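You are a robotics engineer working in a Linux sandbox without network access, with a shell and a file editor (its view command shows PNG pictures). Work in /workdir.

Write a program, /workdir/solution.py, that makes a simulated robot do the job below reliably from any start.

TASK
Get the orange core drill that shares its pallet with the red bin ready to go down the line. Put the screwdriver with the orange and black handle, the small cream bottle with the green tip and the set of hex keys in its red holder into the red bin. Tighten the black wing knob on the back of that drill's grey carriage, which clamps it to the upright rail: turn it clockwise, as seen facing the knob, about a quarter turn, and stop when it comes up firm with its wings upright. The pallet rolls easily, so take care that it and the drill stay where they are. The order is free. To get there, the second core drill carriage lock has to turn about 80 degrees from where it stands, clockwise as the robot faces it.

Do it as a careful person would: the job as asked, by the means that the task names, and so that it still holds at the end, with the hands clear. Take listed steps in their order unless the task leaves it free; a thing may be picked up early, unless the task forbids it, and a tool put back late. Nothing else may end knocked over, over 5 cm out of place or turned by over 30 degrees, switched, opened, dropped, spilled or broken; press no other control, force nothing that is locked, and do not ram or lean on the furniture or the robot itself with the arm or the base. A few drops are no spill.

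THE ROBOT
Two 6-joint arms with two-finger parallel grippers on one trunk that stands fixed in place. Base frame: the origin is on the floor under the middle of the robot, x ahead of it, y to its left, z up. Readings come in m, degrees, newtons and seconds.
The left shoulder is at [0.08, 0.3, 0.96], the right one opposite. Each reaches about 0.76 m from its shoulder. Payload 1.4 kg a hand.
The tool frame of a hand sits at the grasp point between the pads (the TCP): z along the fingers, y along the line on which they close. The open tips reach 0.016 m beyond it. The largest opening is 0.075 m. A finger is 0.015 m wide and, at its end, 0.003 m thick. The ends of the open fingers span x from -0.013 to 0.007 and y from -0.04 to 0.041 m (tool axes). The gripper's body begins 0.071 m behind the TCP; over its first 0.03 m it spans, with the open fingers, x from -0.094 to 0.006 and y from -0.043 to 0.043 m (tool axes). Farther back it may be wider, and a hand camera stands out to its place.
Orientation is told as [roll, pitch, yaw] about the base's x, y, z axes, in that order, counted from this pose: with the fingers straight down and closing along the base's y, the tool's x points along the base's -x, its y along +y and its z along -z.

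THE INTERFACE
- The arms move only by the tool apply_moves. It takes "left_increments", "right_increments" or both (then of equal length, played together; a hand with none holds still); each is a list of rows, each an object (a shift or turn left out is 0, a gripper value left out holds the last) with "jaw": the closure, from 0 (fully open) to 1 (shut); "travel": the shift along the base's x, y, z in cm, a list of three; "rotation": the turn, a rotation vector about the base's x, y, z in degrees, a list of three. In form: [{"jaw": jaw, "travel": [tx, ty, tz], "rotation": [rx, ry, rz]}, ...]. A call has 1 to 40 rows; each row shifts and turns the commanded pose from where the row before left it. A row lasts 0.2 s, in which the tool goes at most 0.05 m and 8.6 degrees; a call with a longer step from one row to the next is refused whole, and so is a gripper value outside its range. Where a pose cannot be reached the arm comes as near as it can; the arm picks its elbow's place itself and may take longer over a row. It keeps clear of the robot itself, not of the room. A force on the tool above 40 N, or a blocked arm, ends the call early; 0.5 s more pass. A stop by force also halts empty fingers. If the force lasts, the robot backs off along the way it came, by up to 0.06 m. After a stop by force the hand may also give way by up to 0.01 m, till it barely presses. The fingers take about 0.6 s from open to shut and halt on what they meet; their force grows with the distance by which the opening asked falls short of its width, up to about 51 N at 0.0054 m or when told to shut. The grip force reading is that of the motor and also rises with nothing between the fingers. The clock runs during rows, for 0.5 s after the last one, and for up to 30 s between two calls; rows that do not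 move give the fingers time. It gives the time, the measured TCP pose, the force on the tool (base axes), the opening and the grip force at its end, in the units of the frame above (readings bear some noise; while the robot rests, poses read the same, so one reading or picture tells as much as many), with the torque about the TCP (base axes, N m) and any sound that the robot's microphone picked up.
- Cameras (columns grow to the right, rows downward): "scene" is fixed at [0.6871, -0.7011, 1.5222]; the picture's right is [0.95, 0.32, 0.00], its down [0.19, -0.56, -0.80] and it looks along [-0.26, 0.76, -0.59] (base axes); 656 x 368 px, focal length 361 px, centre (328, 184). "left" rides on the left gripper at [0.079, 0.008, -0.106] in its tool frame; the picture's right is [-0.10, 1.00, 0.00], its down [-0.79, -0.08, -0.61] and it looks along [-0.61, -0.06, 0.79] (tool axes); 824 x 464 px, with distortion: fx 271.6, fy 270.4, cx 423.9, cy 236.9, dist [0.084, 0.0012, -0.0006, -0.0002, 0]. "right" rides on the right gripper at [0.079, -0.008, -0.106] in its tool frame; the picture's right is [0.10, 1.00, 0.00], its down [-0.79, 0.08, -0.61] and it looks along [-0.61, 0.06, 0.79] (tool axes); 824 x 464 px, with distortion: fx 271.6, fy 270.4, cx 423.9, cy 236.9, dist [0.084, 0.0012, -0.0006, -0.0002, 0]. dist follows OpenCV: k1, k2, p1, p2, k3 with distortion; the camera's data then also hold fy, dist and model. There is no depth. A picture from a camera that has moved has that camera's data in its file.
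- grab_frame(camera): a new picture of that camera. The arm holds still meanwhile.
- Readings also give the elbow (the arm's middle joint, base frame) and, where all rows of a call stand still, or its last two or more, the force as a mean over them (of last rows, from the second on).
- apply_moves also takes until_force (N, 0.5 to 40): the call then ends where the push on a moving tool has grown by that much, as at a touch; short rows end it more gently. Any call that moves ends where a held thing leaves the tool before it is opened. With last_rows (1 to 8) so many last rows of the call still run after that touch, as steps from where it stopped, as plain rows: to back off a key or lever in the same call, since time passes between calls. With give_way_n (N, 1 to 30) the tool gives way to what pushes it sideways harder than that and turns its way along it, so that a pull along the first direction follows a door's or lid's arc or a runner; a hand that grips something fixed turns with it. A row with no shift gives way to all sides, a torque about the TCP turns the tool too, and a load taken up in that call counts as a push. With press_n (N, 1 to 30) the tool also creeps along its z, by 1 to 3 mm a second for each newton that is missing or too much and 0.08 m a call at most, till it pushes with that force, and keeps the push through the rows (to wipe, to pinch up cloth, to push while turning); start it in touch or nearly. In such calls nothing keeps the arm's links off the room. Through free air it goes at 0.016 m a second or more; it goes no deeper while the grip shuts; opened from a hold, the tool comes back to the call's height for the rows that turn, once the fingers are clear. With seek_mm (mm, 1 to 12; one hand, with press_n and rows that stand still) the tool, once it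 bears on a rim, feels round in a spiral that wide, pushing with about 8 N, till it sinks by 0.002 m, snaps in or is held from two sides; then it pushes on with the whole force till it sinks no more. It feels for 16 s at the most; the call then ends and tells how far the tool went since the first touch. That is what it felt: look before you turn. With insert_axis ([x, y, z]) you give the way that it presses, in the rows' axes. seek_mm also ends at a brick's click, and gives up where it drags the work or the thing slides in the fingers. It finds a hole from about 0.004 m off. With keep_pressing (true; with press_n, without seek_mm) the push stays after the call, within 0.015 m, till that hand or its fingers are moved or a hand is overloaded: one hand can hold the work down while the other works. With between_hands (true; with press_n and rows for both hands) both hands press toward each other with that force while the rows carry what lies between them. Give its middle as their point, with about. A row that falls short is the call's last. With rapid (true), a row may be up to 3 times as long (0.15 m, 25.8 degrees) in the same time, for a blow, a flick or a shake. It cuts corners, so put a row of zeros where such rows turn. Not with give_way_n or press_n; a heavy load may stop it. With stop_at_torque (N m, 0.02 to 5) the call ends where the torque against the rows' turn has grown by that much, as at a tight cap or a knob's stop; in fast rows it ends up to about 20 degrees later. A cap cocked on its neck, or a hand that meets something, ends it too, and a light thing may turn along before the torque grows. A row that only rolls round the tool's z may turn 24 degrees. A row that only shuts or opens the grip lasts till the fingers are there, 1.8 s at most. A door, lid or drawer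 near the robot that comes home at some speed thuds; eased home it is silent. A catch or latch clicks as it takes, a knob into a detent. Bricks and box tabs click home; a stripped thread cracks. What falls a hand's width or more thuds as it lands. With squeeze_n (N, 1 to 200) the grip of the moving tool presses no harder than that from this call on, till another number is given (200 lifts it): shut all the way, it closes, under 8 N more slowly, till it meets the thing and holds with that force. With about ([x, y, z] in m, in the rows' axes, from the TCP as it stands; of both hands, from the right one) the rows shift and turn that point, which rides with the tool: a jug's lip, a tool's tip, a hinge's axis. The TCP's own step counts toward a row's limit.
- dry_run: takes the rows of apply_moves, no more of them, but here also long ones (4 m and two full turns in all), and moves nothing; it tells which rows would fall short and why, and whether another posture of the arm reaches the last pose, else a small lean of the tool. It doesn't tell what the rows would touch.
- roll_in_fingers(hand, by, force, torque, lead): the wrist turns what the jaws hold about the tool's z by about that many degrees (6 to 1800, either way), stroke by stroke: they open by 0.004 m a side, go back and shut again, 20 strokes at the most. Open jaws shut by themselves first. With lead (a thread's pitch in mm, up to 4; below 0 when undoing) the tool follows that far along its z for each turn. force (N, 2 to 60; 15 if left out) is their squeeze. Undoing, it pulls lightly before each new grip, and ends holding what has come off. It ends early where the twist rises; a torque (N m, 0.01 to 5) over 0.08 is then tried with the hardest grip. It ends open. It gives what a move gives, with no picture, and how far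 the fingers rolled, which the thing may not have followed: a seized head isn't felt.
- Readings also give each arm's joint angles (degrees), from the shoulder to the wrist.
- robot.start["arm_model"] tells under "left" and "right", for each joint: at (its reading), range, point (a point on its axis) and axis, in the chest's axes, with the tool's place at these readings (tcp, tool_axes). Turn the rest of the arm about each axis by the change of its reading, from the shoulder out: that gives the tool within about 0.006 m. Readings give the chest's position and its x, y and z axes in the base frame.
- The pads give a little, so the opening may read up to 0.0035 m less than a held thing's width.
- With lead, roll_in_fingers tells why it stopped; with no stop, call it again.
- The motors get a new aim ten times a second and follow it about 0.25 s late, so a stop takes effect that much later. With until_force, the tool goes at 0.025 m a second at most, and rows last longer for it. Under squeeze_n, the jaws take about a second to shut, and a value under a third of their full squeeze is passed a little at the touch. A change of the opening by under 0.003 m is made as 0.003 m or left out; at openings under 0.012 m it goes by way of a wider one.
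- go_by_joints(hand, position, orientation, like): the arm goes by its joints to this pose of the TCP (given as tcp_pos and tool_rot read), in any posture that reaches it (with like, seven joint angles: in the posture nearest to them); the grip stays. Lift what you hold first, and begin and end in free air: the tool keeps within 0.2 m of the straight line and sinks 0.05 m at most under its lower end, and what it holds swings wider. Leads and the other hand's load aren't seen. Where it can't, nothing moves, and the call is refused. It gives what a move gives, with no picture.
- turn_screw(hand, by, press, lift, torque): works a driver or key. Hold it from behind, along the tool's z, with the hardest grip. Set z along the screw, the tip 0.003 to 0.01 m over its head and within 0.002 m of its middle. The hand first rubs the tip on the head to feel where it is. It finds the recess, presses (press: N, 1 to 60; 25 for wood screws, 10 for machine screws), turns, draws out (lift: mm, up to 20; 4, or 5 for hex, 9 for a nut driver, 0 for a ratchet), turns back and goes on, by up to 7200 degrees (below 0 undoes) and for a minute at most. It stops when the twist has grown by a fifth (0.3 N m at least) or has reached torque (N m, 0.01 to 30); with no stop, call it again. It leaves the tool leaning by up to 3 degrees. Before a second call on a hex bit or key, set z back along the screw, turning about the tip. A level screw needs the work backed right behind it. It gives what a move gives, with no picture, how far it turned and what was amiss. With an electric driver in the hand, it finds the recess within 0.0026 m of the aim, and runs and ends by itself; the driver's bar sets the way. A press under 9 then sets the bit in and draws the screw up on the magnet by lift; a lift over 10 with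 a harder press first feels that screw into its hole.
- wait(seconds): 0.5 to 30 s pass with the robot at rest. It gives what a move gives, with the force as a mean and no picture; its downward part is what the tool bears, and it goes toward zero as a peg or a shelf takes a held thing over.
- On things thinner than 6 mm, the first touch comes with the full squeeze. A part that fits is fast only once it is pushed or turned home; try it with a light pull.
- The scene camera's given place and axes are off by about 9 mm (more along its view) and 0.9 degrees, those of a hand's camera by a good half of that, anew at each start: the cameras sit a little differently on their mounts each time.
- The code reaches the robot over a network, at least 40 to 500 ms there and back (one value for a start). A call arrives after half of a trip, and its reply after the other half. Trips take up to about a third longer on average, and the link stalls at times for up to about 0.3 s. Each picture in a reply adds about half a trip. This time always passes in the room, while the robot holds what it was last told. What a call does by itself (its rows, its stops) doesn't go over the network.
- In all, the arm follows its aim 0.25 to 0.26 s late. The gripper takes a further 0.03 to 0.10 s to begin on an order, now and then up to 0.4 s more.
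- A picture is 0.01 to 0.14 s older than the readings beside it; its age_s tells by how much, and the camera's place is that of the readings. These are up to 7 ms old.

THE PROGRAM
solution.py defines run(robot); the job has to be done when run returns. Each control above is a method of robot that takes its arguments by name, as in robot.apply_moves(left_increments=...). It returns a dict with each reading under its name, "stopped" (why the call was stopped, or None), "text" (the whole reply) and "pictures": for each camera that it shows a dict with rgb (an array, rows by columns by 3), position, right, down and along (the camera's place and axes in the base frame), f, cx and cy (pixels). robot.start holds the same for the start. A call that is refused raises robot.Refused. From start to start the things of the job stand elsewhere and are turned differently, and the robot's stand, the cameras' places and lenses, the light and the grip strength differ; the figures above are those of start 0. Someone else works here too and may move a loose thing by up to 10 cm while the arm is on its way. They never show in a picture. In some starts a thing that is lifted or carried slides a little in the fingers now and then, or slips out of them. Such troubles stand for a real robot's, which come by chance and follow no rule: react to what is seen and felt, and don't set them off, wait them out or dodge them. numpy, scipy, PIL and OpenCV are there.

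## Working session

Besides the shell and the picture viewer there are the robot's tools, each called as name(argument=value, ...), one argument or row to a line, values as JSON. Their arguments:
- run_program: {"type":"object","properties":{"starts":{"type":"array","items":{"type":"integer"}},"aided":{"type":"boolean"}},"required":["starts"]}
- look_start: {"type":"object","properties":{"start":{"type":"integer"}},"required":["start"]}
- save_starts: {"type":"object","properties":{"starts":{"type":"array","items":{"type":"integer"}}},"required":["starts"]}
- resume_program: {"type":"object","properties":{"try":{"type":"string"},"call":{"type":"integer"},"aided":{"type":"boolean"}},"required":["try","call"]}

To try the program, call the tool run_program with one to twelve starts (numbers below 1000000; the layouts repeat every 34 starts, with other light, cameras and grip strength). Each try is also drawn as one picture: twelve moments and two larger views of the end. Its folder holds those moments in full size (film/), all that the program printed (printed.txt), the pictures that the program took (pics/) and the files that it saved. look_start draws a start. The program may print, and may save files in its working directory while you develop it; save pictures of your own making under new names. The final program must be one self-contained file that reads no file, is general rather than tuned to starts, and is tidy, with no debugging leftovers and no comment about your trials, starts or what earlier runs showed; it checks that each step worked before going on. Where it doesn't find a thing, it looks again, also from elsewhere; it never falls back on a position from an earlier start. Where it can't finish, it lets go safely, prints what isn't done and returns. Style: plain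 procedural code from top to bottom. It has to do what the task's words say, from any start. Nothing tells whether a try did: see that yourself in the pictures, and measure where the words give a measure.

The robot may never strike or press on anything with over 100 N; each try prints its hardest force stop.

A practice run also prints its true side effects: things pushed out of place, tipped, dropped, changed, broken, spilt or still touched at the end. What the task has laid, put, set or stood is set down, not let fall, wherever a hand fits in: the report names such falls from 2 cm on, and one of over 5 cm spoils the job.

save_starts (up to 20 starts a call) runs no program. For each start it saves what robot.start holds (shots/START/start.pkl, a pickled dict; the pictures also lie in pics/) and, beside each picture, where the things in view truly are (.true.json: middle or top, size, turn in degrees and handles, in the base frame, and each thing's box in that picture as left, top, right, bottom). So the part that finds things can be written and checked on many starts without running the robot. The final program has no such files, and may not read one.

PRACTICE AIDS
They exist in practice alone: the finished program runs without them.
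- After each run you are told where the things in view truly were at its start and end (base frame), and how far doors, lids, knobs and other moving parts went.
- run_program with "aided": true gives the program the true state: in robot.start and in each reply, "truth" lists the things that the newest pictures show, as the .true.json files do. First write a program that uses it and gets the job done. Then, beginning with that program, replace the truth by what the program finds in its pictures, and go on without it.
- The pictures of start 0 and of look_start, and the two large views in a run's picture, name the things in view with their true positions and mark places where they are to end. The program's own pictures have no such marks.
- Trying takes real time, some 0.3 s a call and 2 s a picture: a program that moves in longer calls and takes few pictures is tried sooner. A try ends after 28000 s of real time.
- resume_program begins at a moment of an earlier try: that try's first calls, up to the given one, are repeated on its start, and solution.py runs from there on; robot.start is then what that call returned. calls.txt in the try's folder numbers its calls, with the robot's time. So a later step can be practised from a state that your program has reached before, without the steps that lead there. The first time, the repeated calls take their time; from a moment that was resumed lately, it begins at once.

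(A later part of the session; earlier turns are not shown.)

run_program(
  starts=[3026,3027,3028,3029,3030,3031,3032,3033,3034,3035,3036,3037],
)

```text
start 3026: the program ran to its end; ended at 425 s after 186 calls; force stops 0; side effects: none; picture: runs/031_start3026/film.png
truly, at the start (base frame, m): hex key set middle [0.468, -0.037, 0.734], turned 58.0 degrees; parts bin middle [0.555, 0.209, 0.755], turned -98.0 degrees; threadlock bottle middle [0.561, -0.041, 0.782], turned -147.0 degrees; cross screwdriver middle [0.491, -0.221, 0.735], turned 136.0 degrees; second core drill carriage lock middle [0.654, 0.008, 1.094], turned to 90.0 degrees (shut 0.0, open 180.0); conveyor roller middle [0.745, 0.285, 0.637], turned to -0.0 degrees (shut 0.0, open 360.0); conveyor roller middle [0.745, -0.34, 0.637], turned to 0.0 degrees (shut 0.0, open 360.0); conveyor roller middle [0.745, -0.215, 0.637], turned to -0.0 degrees (shut 0.0, open 360.0); conveyor roller middle [0.745, 0.412, 0.637], turned to -0.0 degrees (shut 0.0, open 360.0); conveyor roller middle [0.745, 0.16, 0.637], turned to -0.0 degrees (shut 0.0, open 360.0)
truly, at the end (base frame, m): hex key set middle [0.506, 0.218, 0.745], turned -98.0 degrees; parts bin middle [0.556, 0.21, 0.755], turned -97.0 degrees; threadlock bottle middle [0.58, 0.169, 0.786], turned -175.0 degrees; cross screwdriver middle [0.556, 0.213, 0.739], turned -158.0 degrees; second core drill carriage lock middle [0.654, 0.008, 1.093], turned to 180.0 degrees (shut 0.0, open 180.0); third core drill carriage lock middle [0.684, 0.669, 1.09], turned to 0.0 degrees (shut 0.0, open 180.0); core drill middle [0.8, 0.665, 1.13], turned -2.0 degrees
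truly, parts that move: second core drill carriage lock turns from 0 (shut) to 180 (open) degrees: 90 at the start, 90 to 180 on the way, 180 at the end; conveyor roller turns from 0 (shut) to 360 (open) degrees: -0 at the start, -0 to 0.1 on the way, -0 at the end; conveyor roller turns from 0 (shut) to 360 (open) degrees: 0 at the start, 0 to 0 on the way, 0 at the end; conveyor roller turns from 0 (shut) to 360 (open) degrees: -0 at the start, -0 to 0.1 on the way, 0 at the end; conveyor roller turns from 0 (shut) to 360 (open) degrees: -0 at the start, -0 to -0 on the way, -0 at the end; conveyor roller turns from 0 (shut) to 360 (open) degrees: -0 at the start, -0 to 0.1 on the way, -0 at the end; second core drill feed shaft turns from 0 (shut) to 360 (open) degrees: 1.3 at the start, 1.3 to 2.5 on the way, 2.5 at the end; second core drill switch turns from -25 (shut) to 25 (open) degrees: -25 at the start, -25 to -25 on the way, -25 at the end
Trying again: the hex keys slipped out.
Trying again: something was in the way of the bottle.

start 3027: the program ran to its end; ended at 270 s after 120 calls; force stops 0; side effects: none; picture: runs/031_start3027/film.png
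truly, at the start (base frame, m): hex key set middle [0.418, -0.009, 0.734], turned -23.0 degrees; parts bin middle [0.532, 0.176, 0.755], turned -69.0 degrees; threadlock bottle middle [0.398, -0.204, 0.782], turned 2.0 degrees; cross screwdriver middle [0.413, -0.117, 0.735], turned 12.0 degrees; second core drill carriage lock middle [0.604, -0.042, 1.094], turned to 90.0 degrees (shut 0.0, open 180.0); conveyor roller middle [0.695, -0.265, 0.637], turned to -0.0 degrees (shut 0.0, open 360.0); conveyor roller middle [0.695, -0.39, 0.637], turned to 0.0 degrees (shut 0.0, open 360.0); conveyor roller middle [0.695, 0.362, 0.637], turned to -0.0 degrees (shut 0.0, open 360.0); conveyor roller middle [0.695, 0.235, 0.637], turned to -0.0 degrees (shut 0.0, open 360.0); core drill middle [0.72, -0.04, 1.13], turned 1.0 degrees; conveyor roller middle [0.695, -0.14, 0.637], turned to -0.0 degrees (shut 0.0, open 360.0); second pallet turntable middle [0.695, -0.06, 0.708], turned to -0.0 degrees (shut 0.0, open 360.0); conveyor roller middle [0.695, 0.487, 0.637], turned to -0.0 degrees (shut 0.0, open 360.0); line pallet middle [0.695, -0.06, 0.672], turned 0.0 degrees; conveyor roller middle [0.695, 0.11, 0.637], turned to -0.0 degrees (shut 0.0, open 360.0); conveyor roller middle [0.695, -0.515, 0.637], turned to 0.0 degrees (shut 0.0, open 360.0)
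truly, at the end (base frame, m): hex key set middle [0.581, 0.194, 0.744], turned -50.0 degrees; parts bin middle [0.532, 0.176, 0.755], turned -69.0 degrees; threadlock bottle middle [0.495, 0.13, 0.786], turned -37.0 degrees; cross screwdriver middle [0.535, 0.17, 0.739], turned -11.0 degrees; second core drill carriage lock middle [0.604, -0.042, 1.093], turned to 180.0 degrees (shut 0.0, open 180.0); third pallet turntable middle [0.695, 0.602, 0.708], turned to -0.0 degrees (shut 0.0, open 360.0); conveyor roller middle [0.695, -0.39, 0.637], turned to 0.0 degrees (shut 0.0, open 360.0); conveyor roller middle [0.695, -0.515, 0.637], turned to 0.0 degrees (shut 0.0, open 360.0)
truly, parts that move: second core drill carriage lock turns from 0 (shut) to 180 (open) degrees: 90 at the start, 90 to 180 on the way, 180 at the end; conveyor roller turns from 0 (shut) to 360 (open) degrees: -0 at the start, -0.5 to -0 on the way, -0.5 at the end; conveyor roller turns from 0 (shut) to 360 (open) degrees: 0 at the start, 0 to 0 on the way, 0 at the end; conveyor roller turns from 0 (shut) to 360 (open) degrees: -0 at the start, -0 to -0 on the way, -0 at the end; conveyor roller turns from 0 (shut) to 360 (open) degrees: -0 at the start, -0.5 to -0 on the way, -0.5 at the end; conveyor roller turns from 0 (shut) to 360 (open) degrees: -0 at the start, -0.5 to -0 on the way, -0.5 at the end; second pallet turntable turns from 0 (shut) to 360 (open) degrees: -0 at the start, -0 to -0 on the way, 0 at the end; conveyor roller turns from 0 (shut) to 360 (open) degrees: -0 at the start, -0 to -0 on the way, -0 at the end

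start 3028: the program ran to its end; ended at 322 s after 163 calls; force stops 0; side effects: none; picture: runs/031_start3028/film.png
truly, at the start (base frame, m): hex key set middle [0.598, -0.003, 0.734], turned -24.0 degrees; parts bin middle [0.558, 0.133, 0.755], turned -91.0 degrees; threadlock bottle middle [0.495, -0.013, 0.782], turned 129.0 degrees; cross screwdriver middle [0.536, -0.22, 0.735], turned 118.0 degrees; second core drill carriage lock middle [0.704, -0.042, 1.094], turned to 90.0 degrees (shut 0.0, open 180.0)
truly, at the end (base frame, m): hex key set middle [0.595, 0.131, 0.747], turned -65.0 degrees; parts bin middle [0.558, 0.134, 0.755], turned -91.0 degrees; threadlock bottle middle [0.513, 0.157, 0.786], turned 132.0 degrees; cross screwdriver middle [0.563, 0.135, 0.739], turned 30.0 degrees; second core drill carriage lock middle [0.704, -0.041, 1.093], turned to 180.0 degrees (shut 0.0, open 180.0); third core drill carriage lock middle [0.734, 0.619, 1.09], turned to 0.0 degrees (shut 0.0, open 180.0)
truly, parts that move: second core drill carriage lock turns from 0 (shut) to 180 (open) degrees: 90 at the start, 90 to 180 on the way, 180 at the end; second core drill feed shaft turns from 0 (shut) to 360 (open) degrees: 1.3 at the start, 1.3 to 2.4 on the way, 2.4 at the end; second core drill switch turns from -25 (shut) to 25 (open) degrees: -25 at the start, -25 to -25 on the way, -25 at the end; second core drill carriage slides from 0 (shut) to 256 (open) mm: -0.3 at the start, -0.6 to -0.3 on the way, -0.6 at the end; second core drill water valve turns from 0 (shut) to 80 (open) degrees: 0 at the start, 0 to 0.1 on the way, 0.1 at the end; second pallet turntable turns from 0 (shut) to 360 (open) degrees: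 -0 at the start, -0.1 to -0 on the way, -0.1 at the end; third core drill carriage lock turns from 0 (shut) to 180 (open) degrees: 0 at the start, 0 to 0 on the way, 0 at the end; conveyor roller turns from 0 (shut) to 360 (open) degrees: -0 at the start, -0 to 1.1 on the way, 1 at the end

start 3029: the program ran to its end; ended at 241 s after 117 calls; force stops 0; side effects: none; picture: runs/031_start3029/film.png
truly, at the start (base frame, m): hex key set middle [0.533, -0.119, 0.734], turned -171.0 degrees; parts bin middle [0.581, 0.091, 0.755], turned -11.0 degrees; threadlock bottle middle [0.673, -0.11, 0.782], turned -19.0 degrees; cross screwdriver middle [0.646, -0.32, 0.735], turned -5.0 degrees; second core drill carriage lock middle [0.704, -0.092, 1.094], turned to 90.0 degrees (shut 0.0, open 180.0)
truly, at the end (base frame, m): hex key set middle [0.59, 0.138, 0.747], turned 175.0 degrees; parts bin middle [0.581, 0.091, 0.755], turned -11.0 degrees; threadlock bottle middle [0.557, 0.059, 0.786], turned -32.0 degrees; cross screwdriver middle [0.588, 0.099, 0.739], turned 110.0 degrees; second core drill carriage lock middle [0.704, -0.092, 1.093], turned to 180.0 degrees (shut 0.0, open 180.0)
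truly, parts that move: second core drill carriage lock turns from 0 (shut) to 180 (open) degrees: 90 at the start, 90 to 180 on the way, 180 at the end; second core drill feed shaft turns from 0 (shut) to 360 (open) degrees: 1.3 at the start, 1.3 to 2.3 on the way, 2.3 at the end; second core drill switch turns from -25 (shut) to 25 (open) degrees: -25 at the start, -25 to -25 on the way, -25 at the end; second core drill carriage slides from 0 (shut) to 256 (open) mm: -0.3 at the start, -0.6 to -0.3 on the way, -0.6 at the end; second pallet turntable turns from 0 (shut) to 360 (open) degrees: -0 at the start, -0.1 to -0 on the way, -0.1 at the end; conveyor roller turns from 0 (shut) to 360 (open) degrees: -0 at the start, -0 to 0.2 on the way, 0.2 at the end; conveyor roller turns from 0 (shut) to 360 (open) degrees: -0 at the start, -0 to -0 on the way, -0 at the end; third core drill carriage lock turns from 0 (shut) to 180 (open) degrees: 0 at the start, 0 to 0 on the way, 0 at the end

start 3030: the program ran to its end; ended at 240 s after 118 calls; force stops 0; side effects: none; picture: runs/031_start3030/film.png
truly, at the start (base frame, m): hex key set middle [0.539, 0.037, 0.734], turned 68.0 degrees; parts bin middle [0.585, 0.217, 0.755], turned 113.0 degrees; threadlock bottle middle [0.682, 0.028, 0.782], turned -58.0 degrees; cross screwdriver middle [0.584, -0.153, 0.735], turned -28.0 degrees; second core drill carriage lock middle [0.704, 0.008, 1.094], turned to 90.0 degrees (shut 0.0, open 180.0)
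truly, at the end (base frame, m): hex key set middle [0.538, 0.226, 0.738], turned -145.0 degrees; parts bin middle [0.585, 0.215, 0.755], turned 113.0 degrees; threadlock bottle middle [0.64, 0.216, 0.786], turned -84.0 degrees; cross screwdriver middle [0.592, 0.218, 0.739], turned 52.0 degrees; second core drill carriage lock middle [0.704, 0.006, 1.093], turned to 180.0 degrees (shut 0.0, open 180.0)
truly, parts that move: second core drill carriage lock turns from 0 (shut) to 180 (open) degrees: 90 at the start, 90 to 180 on the way, 180 at the end; second core drill feed shaft turns from 0 (shut) to 360 (open) degrees: 1.3 at the start, 1.3 to 2.2 on the way, 2.2 at the end; second core drill switch turns from -25 (shut) to 25 (open) degrees: -25 at the start, -25 to -25 on the way, -25 at the end; second core drill carriage slides from 0 (shut) to 256 (open) mm: -0.3 at the start, -0.5 to -0.3 on the way, -0.5 at the end; second pallet turntable turns from 0 (shut) to 360 (open) degrees: -0 at the start, -0 to 0.1 on the way, 0.1 at the end; conveyor roller turns from 0 (shut) to 360 (open) degrees: -0 at the start, -0 to -0 on the way, -0 at the end; second core drill water valve turns from 0 (shut) to 80 (open) degrees: 0 at the start, 0 to 0.1 on the way, 0.1 at the end; conveyor roller turns from 0 (shut) to 360 (open) degrees: -0 at the start, -4.7 to -0 on the way, -4.7 at the end

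start 3031: the program ran to its end; ended at 333 s after 154 calls; force stops 0; side effects: none; picture: runs/031_start3031/film.png
truly, at the start (base frame, m): hex key set middle [0.568, -0.038, 0.734], turned 75.0 degrees; parts bin middle [0.507, 0.126, 0.755], turned 98.0 degrees; threadlock bottle middle [0.499, -0.018, 0.782], turned -175.0 degrees; cross screwdriver middle [0.582, -0.28, 0.735], turned 78.0 degrees; second core drill carriage lock middle [0.654, -0.042, 1.094], turned to 90.0 degrees (shut 0.0, open 180.0); conveyor roller middle [0.745, -0.265, 0.637], turned to -0.0 degrees (shut 0.0, open 360.0); conveyor roller middle [0.745, 0.362, 0.637], turned to -0.0 degrees (shut 0.0, open 360.0); conveyor roller middle [0.745, 0.235, 0.637], turned to -0.0 degrees (shut 0.0, open 360.0); conveyor roller middle [0.745, -0.39, 0.637], turned to 0.0 degrees (shut 0.0, open 360.0); core drill middle [0.77, -0.04, 1.13], turned 1.0 degrees
truly, at the end (base frame, m): hex key set middle [0.469, 0.154, 0.738], turned 19.0 degrees; parts bin middle [0.507, 0.126, 0.755], turned 98.0 degrees; threadlock bottle middle [0.555, 0.115, 0.786], turned 109.0 degrees; cross screwdriver middle [0.513, 0.127, 0.736], turned 37.0 degrees; second core drill carriage lock middle [0.654, -0.042, 1.093], turned to 180.0 degrees (shut 0.0, open 180.0)
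truly, parts that move: second core drill carriage lock turns from 0 (shut) to 180 (open) degrees: 90 at the start, 90 to 180 on the way, 180 at the end; conveyor roller turns from 0 (shut) to 360 (open) degrees: -0 at the start, -0 to 0.2 on the way, 0.2 at the end; conveyor roller turns from 0 (shut) to 360 (open) degrees: -0 at the start, -0 to -0 on the way, -0 at the end; conveyor roller turns from 0 (shut) to 360 (open) degrees: -0 at the start, -0 to 0.2 on the way, 0.2 at the end; conveyor roller turns from 0 (shut) to 360 (open) degrees: 0 at the start, 0 to 0 on the way, 0 at the end; second core drill feed shaft turns from 0 (shut) to 360 (open) degrees: 1.3 at the start, 1.3 to 2.3 on the way, 2.3 at the end; second core drill carriage slides from 0 (shut) to 256 (open) mm: -0.3 at the start, -0.6 to -0.3 on the way, -0.6 at the end; second core drill switch turns from -25 (shut) to 25 (open) degrees: -25 at the start, -25 to -25 on the way, -25 at the end
Trying again: the screwdriver slipped out.

start 3032: the program ran to its end; ended at 370 s after 164 calls; force stops 0; side effects: none; picture: runs/031_start3032/film.png
truly, at the start (base frame, m): hex key set middle [0.436, -0.056, 0.734], turned 18.0 degrees; parts bin middle [0.643, 0.132, 0.755], turned 71.0 degrees; threadlock bottle middle [0.611, -0.129, 0.782], turned 108.0 degrees; cross screwdriver middle [0.555, -0.278, 0.735], turned 144.0 degrees; second core drill carriage lock middle [0.654, -0.092, 1.094], turned to 90.0 degrees (shut 0.0, open 180.0); core drill middle [0.77, -0.09, 1.13], turned 1.0 degrees; conveyor roller middle [0.745, -0.315, 0.637], turned to -0.0 degrees (shut 0.0, open 360.0); conveyor roller middle [0.745, 0.312, 0.637], turned to -0.0 degrees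 (shut 0.0, open 360.0); second pallet turntable middle [0.745, -0.11, 0.708], turned to -0.0 degrees (shut 0.0, open 360.0); conveyor roller middle [0.745, -0.19, 0.637], turned to -0.0 degrees (shut 0.0, open 360.0); conveyor roller middle [0.745, 0.185, 0.637], turned to -0.0 degrees (shut 0.0, open 360.0); conveyor roller middle [0.745, -0.44, 0.637], turned to 0.0 degrees (shut 0.0, open 360.0); conveyor roller middle [0.745, 0.437, 0.637], turned to -0.0 degrees (shut 0.0, open 360.0); line pallet middle [0.745, -0.11, 0.672], turned 0.0 degrees
truly, at the end (base frame, m): hex key set middle [0.678, 0.127, 0.753], turned -9.0 degrees; parts bin middle [0.643, 0.133, 0.755], turned 71.0 degrees; threadlock bottle middle [0.606, 0.169, 0.786], turned 128.0 degrees; cross screwdriver middle [0.654, 0.135, 0.739], turned 16.0 degrees; second core drill carriage lock middle [0.654, -0.091, 1.093], turned to 180.0 degrees (shut 0.0, open 180.0); core drill middle [0.8, 0.565, 1.13], turned -2.0 degrees; third pallet turntable middle [0.745, 0.552, 0.708], turned to 0.0 degrees (shut 0.0, open 360.0)
truly, parts that move: second core drill carriage lock turns from 0 (shut) to 180 (open) degrees: 90 at the start, 90 to 180 on the way, 180 at the end; conveyor roller turns from 0 (shut) to 360 (open) degrees: -0 at the start, -0 to 1.3 on the way, 1.3 at the end; conveyor roller turns from 0 (shut) to 360 (open) degrees: -0 at the start, -0 to -0 on the way, 0 at the end; second pallet turntable turns from 0 (shut) to 360 (open) degrees: -0 at the start, -0 to -0 on the way, -0 at the end; conveyor roller turns from 0 (shut) to 360 (open) degrees: -0 at the start, -0 to 1.3 on the way, 1.3 at the end; conveyor roller turns from 0 (shut) to 360 (open) degrees: -0 at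 the start, -0 to 1.3 on the way, 1.3 at the end; conveyor roller turns from 0 (shut) to 360 (open) degrees: 0 at the start, 0 to 0 on the way, 0 at the end; conveyor roller turns from 0 (shut) to 360 (open) degrees: -0 at the start, -0 to -0 on the way, -0 at the end

start 3033: the program ran to its end; ended at 301 s after 141 calls; force stops 0; side effects: none; picture: runs/031_start3033/film.png
truly, at the start (base frame, m): hex key set middle [0.57, -0.01, 0.734], turned 0.0 degrees; parts bin middle [0.544, 0.129, 0.755], turned 69.0 degrees; threadlock bottle middle [0.639, -0.065, 0.782], turned -14.0 degrees; cross screwdriver middle [0.583, -0.25, 0.735], turned 125.0 degrees; second core drill carriage lock middle [0.704, -0.042, 1.094], turned to 90.0 degrees (shut 0.0, open 180.0)
truly, at the end (base frame, m): hex key set middle [0.583, 0.118, 0.748], turned 32.0 degrees; parts bin middle [0.544, 0.129, 0.755], turned 69.0 degrees; threadlock bottle middle [0.498, 0.133, 0.786], turned 38.0 degrees; cross screwdriver middle [0.554, 0.124, 0.739], turned -55.0 degrees; second core drill carriage lock middle [0.704, -0.042, 1.093], turned to 180.0 degrees (shut 0.0, open 180.0); third core drill carriage lock middle [0.734, 0.619, 1.09], turned to 0.0 degrees (shut 0.0, open 180.0)
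truly, parts that move: second core drill carriage lock turns from 0 (shut) to 180 (open) degrees: 90 at the start, 90 to 180 on the way, 180 at the end; second core drill feed shaft turns from 0 (shut) to 360 (open) degrees: 1.3 at the start, 1.3 to 2.3 on the way, 2.3 at the end; second core drill switch turns from -25 (shut) to 25 (open) degrees: -25 at the start, -25 to -25 on the way, -25 at the end; second core drill carriage slides from 0 (shut) to 256 (open) mm: -0.3 at the start, -0.5 to -0.3 on the way, -0.5 at the end; second pallet turntable turns from 0 (shut) to 360 (open) degrees: -0 at the start, -0 to -0 on the way, -0 at the end; third core drill carriage lock turns from 0 (shut) to 180 (open) degrees: 0 at the start, 0 to 0 on the way, 0 at the end; second core drill spindle turns from 0 (shut) to 360 (open) degrees: 0 at the start, 0 to 0 on the way, -0 at the end; conveyor roller turns from 0 (shut) to 360 (open) degrees: 0 at the start, -0.1 to 0 on the way, -0.1 at the end

start 3034: the program ran to its end; ended at 307 s after 142 calls; force stops 0; side effects: none; picture: runs/031_start3034/film.png
truly, at the start (base frame, m): hex key set middle [0.567, -0.098, 0.734], turned 70.0 degrees; parts bin middle [0.486, 0.087, 0.755], turned -80.0 degrees; threadlock bottle middle [0.488, -0.081, 0.782], turned -138.0 degrees; cross screwdriver middle [0.501, -0.296, 0.735], turned -115.0 degrees; second core drill carriage lock middle [0.654, -0.092, 1.094], turned to 90.0 degrees (shut 0.0, open 180.0); core drill middle [0.77, -0.09, 1.13], turned 1.0 degrees; conveyor roller middle [0.745, -0.315, 0.637], turned to -0.0 degrees (shut 0.0, open 360.0); conveyor roller middle [0.745, 0.312, 0.637], turned to -0.0 degrees (shut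 0.0, open 360.0); second pallet turntable middle [0.745, -0.11, 0.708], turned to -0.0 degrees (shut 0.0, open 360.0); conveyor roller middle [0.745, -0.19, 0.637], turned to -0.0 degrees (shut 0.0, open 360.0); conveyor roller middle [0.745, 0.185, 0.637], turned to -0.0 degrees (shut 0.0, open 360.0); conveyor roller middle [0.745, -0.44, 0.637], turned to 0.0 degrees (shut 0.0, open 360.0); conveyor roller middle [0.745, 0.437, 0.637], turned to -0.0 degrees (shut 0.0, open 360.0)
truly, at the end (base frame, m): hex key set middle [0.462, 0.058, 0.738], turned -4.0 degrees; parts bin middle [0.486, 0.087, 0.755], turned -80.0 degrees; threadlock bottle middle [0.527, 0.119, 0.786], turned -57.0 degrees; cross screwdriver middle [0.486, 0.09, 0.739], turned -22.0 degrees; second core drill carriage lock middle [0.654, -0.092, 1.093], turned to 180.0 degrees (shut 0.0, open 180.0); core drill middle [0.8, 0.565, 1.13], turned -2.0 degrees; third pallet turntable middle [0.745, 0.552, 0.708], turned to -0.0 degrees (shut 0.0, open 360.0)
truly, parts that move: second core drill carriage lock turns from 0 (shut) to 180 (open) degrees: 90 at the start, 90 to 180 on the way, 180 at the end; conveyor roller turns from 0 (shut) to 360 (open) degrees: -0 at the start, -0 to 0.2 on the way, 0.1 at the end; conveyor roller turns from 0 (shut) to 360 (open) degrees: -0 at the start, -0 to -0 on the way, -0 at the end; second pallet turntable turns from 0 (shut) to 360 (open) degrees: -0 at the start, -0.1 to -0 on the way, -0 at the end; conveyor roller turns from 0 (shut) to 360 (open) degrees: -0 at the start, -0 to 0.2 on the way, 0.2 at the end; conveyor roller turns from 0 (shut) to 360 (open) degrees: -0 at the start, -0 to 0.2 on the way, 0.2 at the end; conveyor roller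 turns from 0 (shut) to 360 (open) degrees: 0 at the start, 0 to 0 on the way, 0 at the end; conveyor roller turns from 0 (shut) to 360 (open) degrees: -0 at the start, -0 to -0 on the way, -0 at the end
Trying again: the place of the screwdriver has changed.

start 3035: the program ran to its end; ended at 565 s after 262 calls; force stops 0; side effects: none; picture: runs/031_start3035/film.png
truly, at the start (base frame, m): hex key set middle [0.687, 0.031, 0.734], turned 87.0 degrees; parts bin middle [0.525, 0.132, 0.755], turned -164.0 degrees; threadlock bottle middle [0.674, -0.089, 0.782], turned 70.0 degrees; cross screwdriver middle [0.492, -0.226, 0.735], turned -64.0 degrees; second core drill carriage lock middle [0.704, -0.042, 1.094], turned to 90.0 degrees (shut 0.0, open 180.0)
truly, at the end (base frame, m): hex key set middle [0.541, 0.091, 0.746], turned -162.0 degrees; parts bin middle [0.525, 0.132, 0.755], turned -164.0 degrees; threadlock bottle middle [0.505, 0.179, 0.786], turned 72.0 degrees; cross screwdriver middle [0.522, 0.12, 0.739], turned -109.0 degrees; second core drill carriage lock middle [0.704, -0.042, 1.093], turned to 180.0 degrees (shut 0.0, open 180.0)
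truly, parts that move: second core drill carriage lock turns from 0 (shut) to 180 (open) degrees: 90 at the start, 90 to 180 on the way, 180 at the end; second core drill feed shaft turns from 0 (shut) to 360 (open) degrees: 1.3 at the start, 1.3 to 2.6 on the way, 2.6 at the end; second core drill switch turns from -25 (shut) to 25 (open) degrees: -25 at the start, -25 to -25 on the way, -25 at the end; second core drill carriage slides from 0 (shut) to 256 (open) mm: -0.3 at the start, -0.6 to -0.3 on the way, -0.6 at the end; second pallet turntable turns from 0 (shut) to 360 (open) degrees: -0 at the start, -0.1 to -0 on the way, -0 at the end; conveyor roller turns from 0 (shut) to 360 (open) degrees: -0 at the start, -0.5 to 0.2 on the way, -0.5 at the end; conveyor roller turns from 0 (shut) to 360 (open) degrees: -0 at the start, -0.5 to 0.2 on the way, -0.5 at the end; third core drill carriage lock turns from 0 (shut) to 180 (open) degrees: 0 at the start, 0 to 0 on the way, 0 at the end
Trying again: the place of the screwdriver has changed.
Trying again: the hex keys slipped out.
Trying again: the hex keys slipped out.

start 3036: the program ran to its end; ended at 397 s after 200 calls; force stops 0; side effects: none; picture: runs/031_start3036/film.png
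truly, at the start (base frame, m): hex key set middle [0.546, 0.02, 0.734], turned 153.0 degrees; parts bin middle [0.587, 0.208, 0.755], turned 141.0 degrees; threadlock bottle middle [0.59, -0.13, 0.782], turned -121.0 degrees; cross screwdriver middle [0.651, -0.145, 0.735], turned -92.0 degrees; second core drill carriage lock middle [0.704, 0.008, 1.094], turned to 90.0 degrees (shut 0.0, open 180.0)
truly, at the end (base frame, m): hex key set middle [0.621, 0.247, 0.745], turned 154.0 degrees; parts bin middle [0.587, 0.208, 0.755], turned 141.0 degrees; threadlock bottle middle [0.582, 0.154, 0.786], turned -169.0 degrees; cross screwdriver middle [0.594, 0.208, 0.739], turned 20.0 degrees; second core drill carriage lock middle [0.704, 0.008, 1.093], turned to 180.0 degrees (shut 0.0, open 180.0)
truly, parts that move: second core drill carriage lock turns from 0 (shut) to 180 (open) degrees: 90 at the start, 90 to 180 on the way, 180 at the end; second core drill feed shaft turns from 0 (shut) to 360 (open) degrees: 1.3 at the start, 1.3 to 2.5 on the way, 2.5 at the end; second core drill switch turns from -25 (shut) to 25 (open) degrees: -25 at the start, -25 to -25 on the way, -25 at the end; second core drill carriage slides from 0 (shut) to 256 (open) mm: -0.3 at the start, -0.6 to -0.3 on the way, -0.6 at the end; second pallet turntable turns from 0 (shut) to 360 (open) degrees: -0 at the start, -0 to 0.1 on the way, 0.1 at the end; second core drill water valve turns from 0 (shut) to 80 (open) degrees: 0 at the start, 0 to 0.1 on the way, 0.1 at the end; third core drill carriage lock turns from 0 (shut) to 180 (open) degrees: 0 at the start, 0 to 0 on the way, 0 at the end; second core drill spindle turns from 0 (shut) to 360 (open) degrees: 0 at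 the start, 0 to 0 on the way, 0 at the end
Trying again: the screwdriver slipped out.

start 3037: the program ran to its end; ended at 269 s after 136 calls; force stops 0; side effects: none; picture: runs/031_start3037/film.png
truly, at the start (base frame, m): hex key set middle [0.64, -0.052, 0.734], turned -96.0 degrees; parts bin middle [0.559, 0.118, 0.755], turned -93.0 degrees; threadlock bottle middle [0.482, -0.044, 0.782], turned -155.0 degrees; cross screwdriver middle [0.603, -0.183, 0.735], turned -162.0 degrees; second core drill carriage lock middle [0.704, -0.042, 1.094], turned to 90.0 degrees (shut 0.0, open 180.0)
truly, at the end (base frame, m): hex key set middle [0.526, 0.125, 0.745], turned -83.0 degrees; parts bin middle [0.559, 0.118, 0.755], turned -93.0 degrees; threadlock bottle middle [0.625, 0.142, 0.786], turned -109.0 degrees; cross screwdriver middle [0.569, 0.123, 0.739], turned 142.0 degrees; second core drill carriage lock middle [0.704, -0.042, 1.093], turned to 180.0 degrees (shut 0.0, open 180.0)
truly, parts that move: second core drill carriage lock turns from 0 (shut) to 180 (open) degrees: 90 at the start, 90 to 180 on the way, 180 at the end; second core drill feed shaft turns from 0 (shut) to 360 (open) degrees: 1.3 at the start, 1.3 to 2.3 on the way, 2.3 at the end; second core drill switch turns from -25 (shut) to 25 (open) degrees: -25 at the start, -25 to -25 on the way, -25 at the end; second core drill carriage slides from 0 (shut) to 256 (open) mm: -0.3 at the start, -0.6 to -0.3 on the way, -0.6 at the end; second core drill water valve turns from 0 (shut) to 80 (open) degrees: 0 at the start, 0 to 0.1 on the way, 0.1 at the end; second pallet turntable turns from 0 (shut) to 360 (open) degrees: -0 at the start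, -0 to -0 on the way, 0 at the end; third core drill carriage lock turns from 0 (shut) to 180 (open) degrees: 0 at the start, 0 to 0 on the way, 0 at the end; second core drill spindle turns from 0 (shut) to 360 (open) degrees: 0 at the start, 0 to 0 on the way, 0 at the end
```

```bash
cd /workdir && cat dev/endcheck.py | head -20; python dev/endcheck.py <<'E'
3026 0.556 0.21 -97 0.506 0.218 0.745 0.58 0.169 0.786 0.556 0.213 0.739 -158
3027 0.532 0.176 -69 0.581 0.194 0.744 0.495 0.13 0.786 0.535 0.17 0.739 -11
3028 0.558 0.134 -91 0.595 0.131 0.747 0.513 0.157 0.786 0.563 0.135 0.739 30
3029 0.581 0.091 -11 0.59 0.138 0.747 0.557 0.059 0.786 0.588 0.099 0.739 110
3030 0.585 0.215 113 0.538 0.226 0.738 0.64 0.216 0.786 0.592 0.218 0.739 52
3031 0.507 0.126 98 0.469 0.154 0.738 0.555 0.115 0.786 0.513 0.127 0.736 37
3032 0.643 0.133 71 0.678 0.127 0.753 0.606 0.169 0.786 0.654 0.135 0.739 16
3033 0.544 0.129 69 0.583 0.118 0.748 0.498 0.133 0.786 0.554 0.124 0.739 -55
3034 0.486 0.087 -80 0.462 0.058 0.738 0.527 0.119 0.786 0.486 0.09 0.739 -22
3035 0.525 0.132 -164 0.541 0.091 0.746 0.505 0.179 0.786 0.522 0.12 0.739 -109
3036 0.587 0.208 141 0.621 0.247 0.745 0.582 0.154 0.786 0.594 0.208 0.739 20
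3037 0.559 0.118 -93 0.526 0.125 0.745 0.625 0.142 0.786 0.569 0.123 0.739 142
E
```

```text
# stdin lines: start binx biny binturn | hex x y z | bottle x y z | screwdriver x y z turn
import sys,numpy as np
for l in sys.stdin:
    s,bx,by,bt,hx,hy,hz,ox,oy,oz,sx,sy,sz,st=map(float,l.split()); a=np.radians(bt+90); R=np.array([[np.cos(a),np.sin(a)],[-np.sin(a),np.cos(a)]])
    f=lambda x,y:(R@[x-bx,y-by]*1000).round().astype(int)
    d=0.102*np.array([np.cos(np.radians(st)),np.sin(np.radians(st))])
    pts=[f(hx,hy),f(ox,oy),f(sx+d[0],sy+d[1]),f(sx-d[0],sy-d[1])]
    print(int(s),*pts,'inside' if all((abs(p)<=[98,68]).all() for p in pts) and hz<.77 and sz<.75 and oz<.79 else 'CHECK')
3026 [-51   2] [ 29 -38] [-90 -46] [89 52] inside
3027 [52 -1] [-51 -30] [ 87 -61] [-86  47] inside
3028 [37 -2] [-45  22] [92 54] [-82 -51] inside
3029 [48  0] [-36  17] [97 47] [-78 -58] inside
3030 [ 39 -28] [-51  21] [-97 -49] [82 49] inside
3031 [ 34 -33] [-46  18] [-95 -50] [83 49] inside
3032 [-35  -6] [ 47 -22] [-93 -64] [74 53] inside
3033 [-40  -4] [44 13] [-96  58] [ 73 -56] inside
3034 [-29 -24] [46 24] [ 87 -51] [-86  57] inside
3035 [44  4] [-51  -6] [ 94 -65] [-73  52] inside
3036 [-52   2] [45 30] [-92  58] [ 83 -47] inside
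3037 [-33   5] [65 27] [-74  64] [ 93 -53] inside
```

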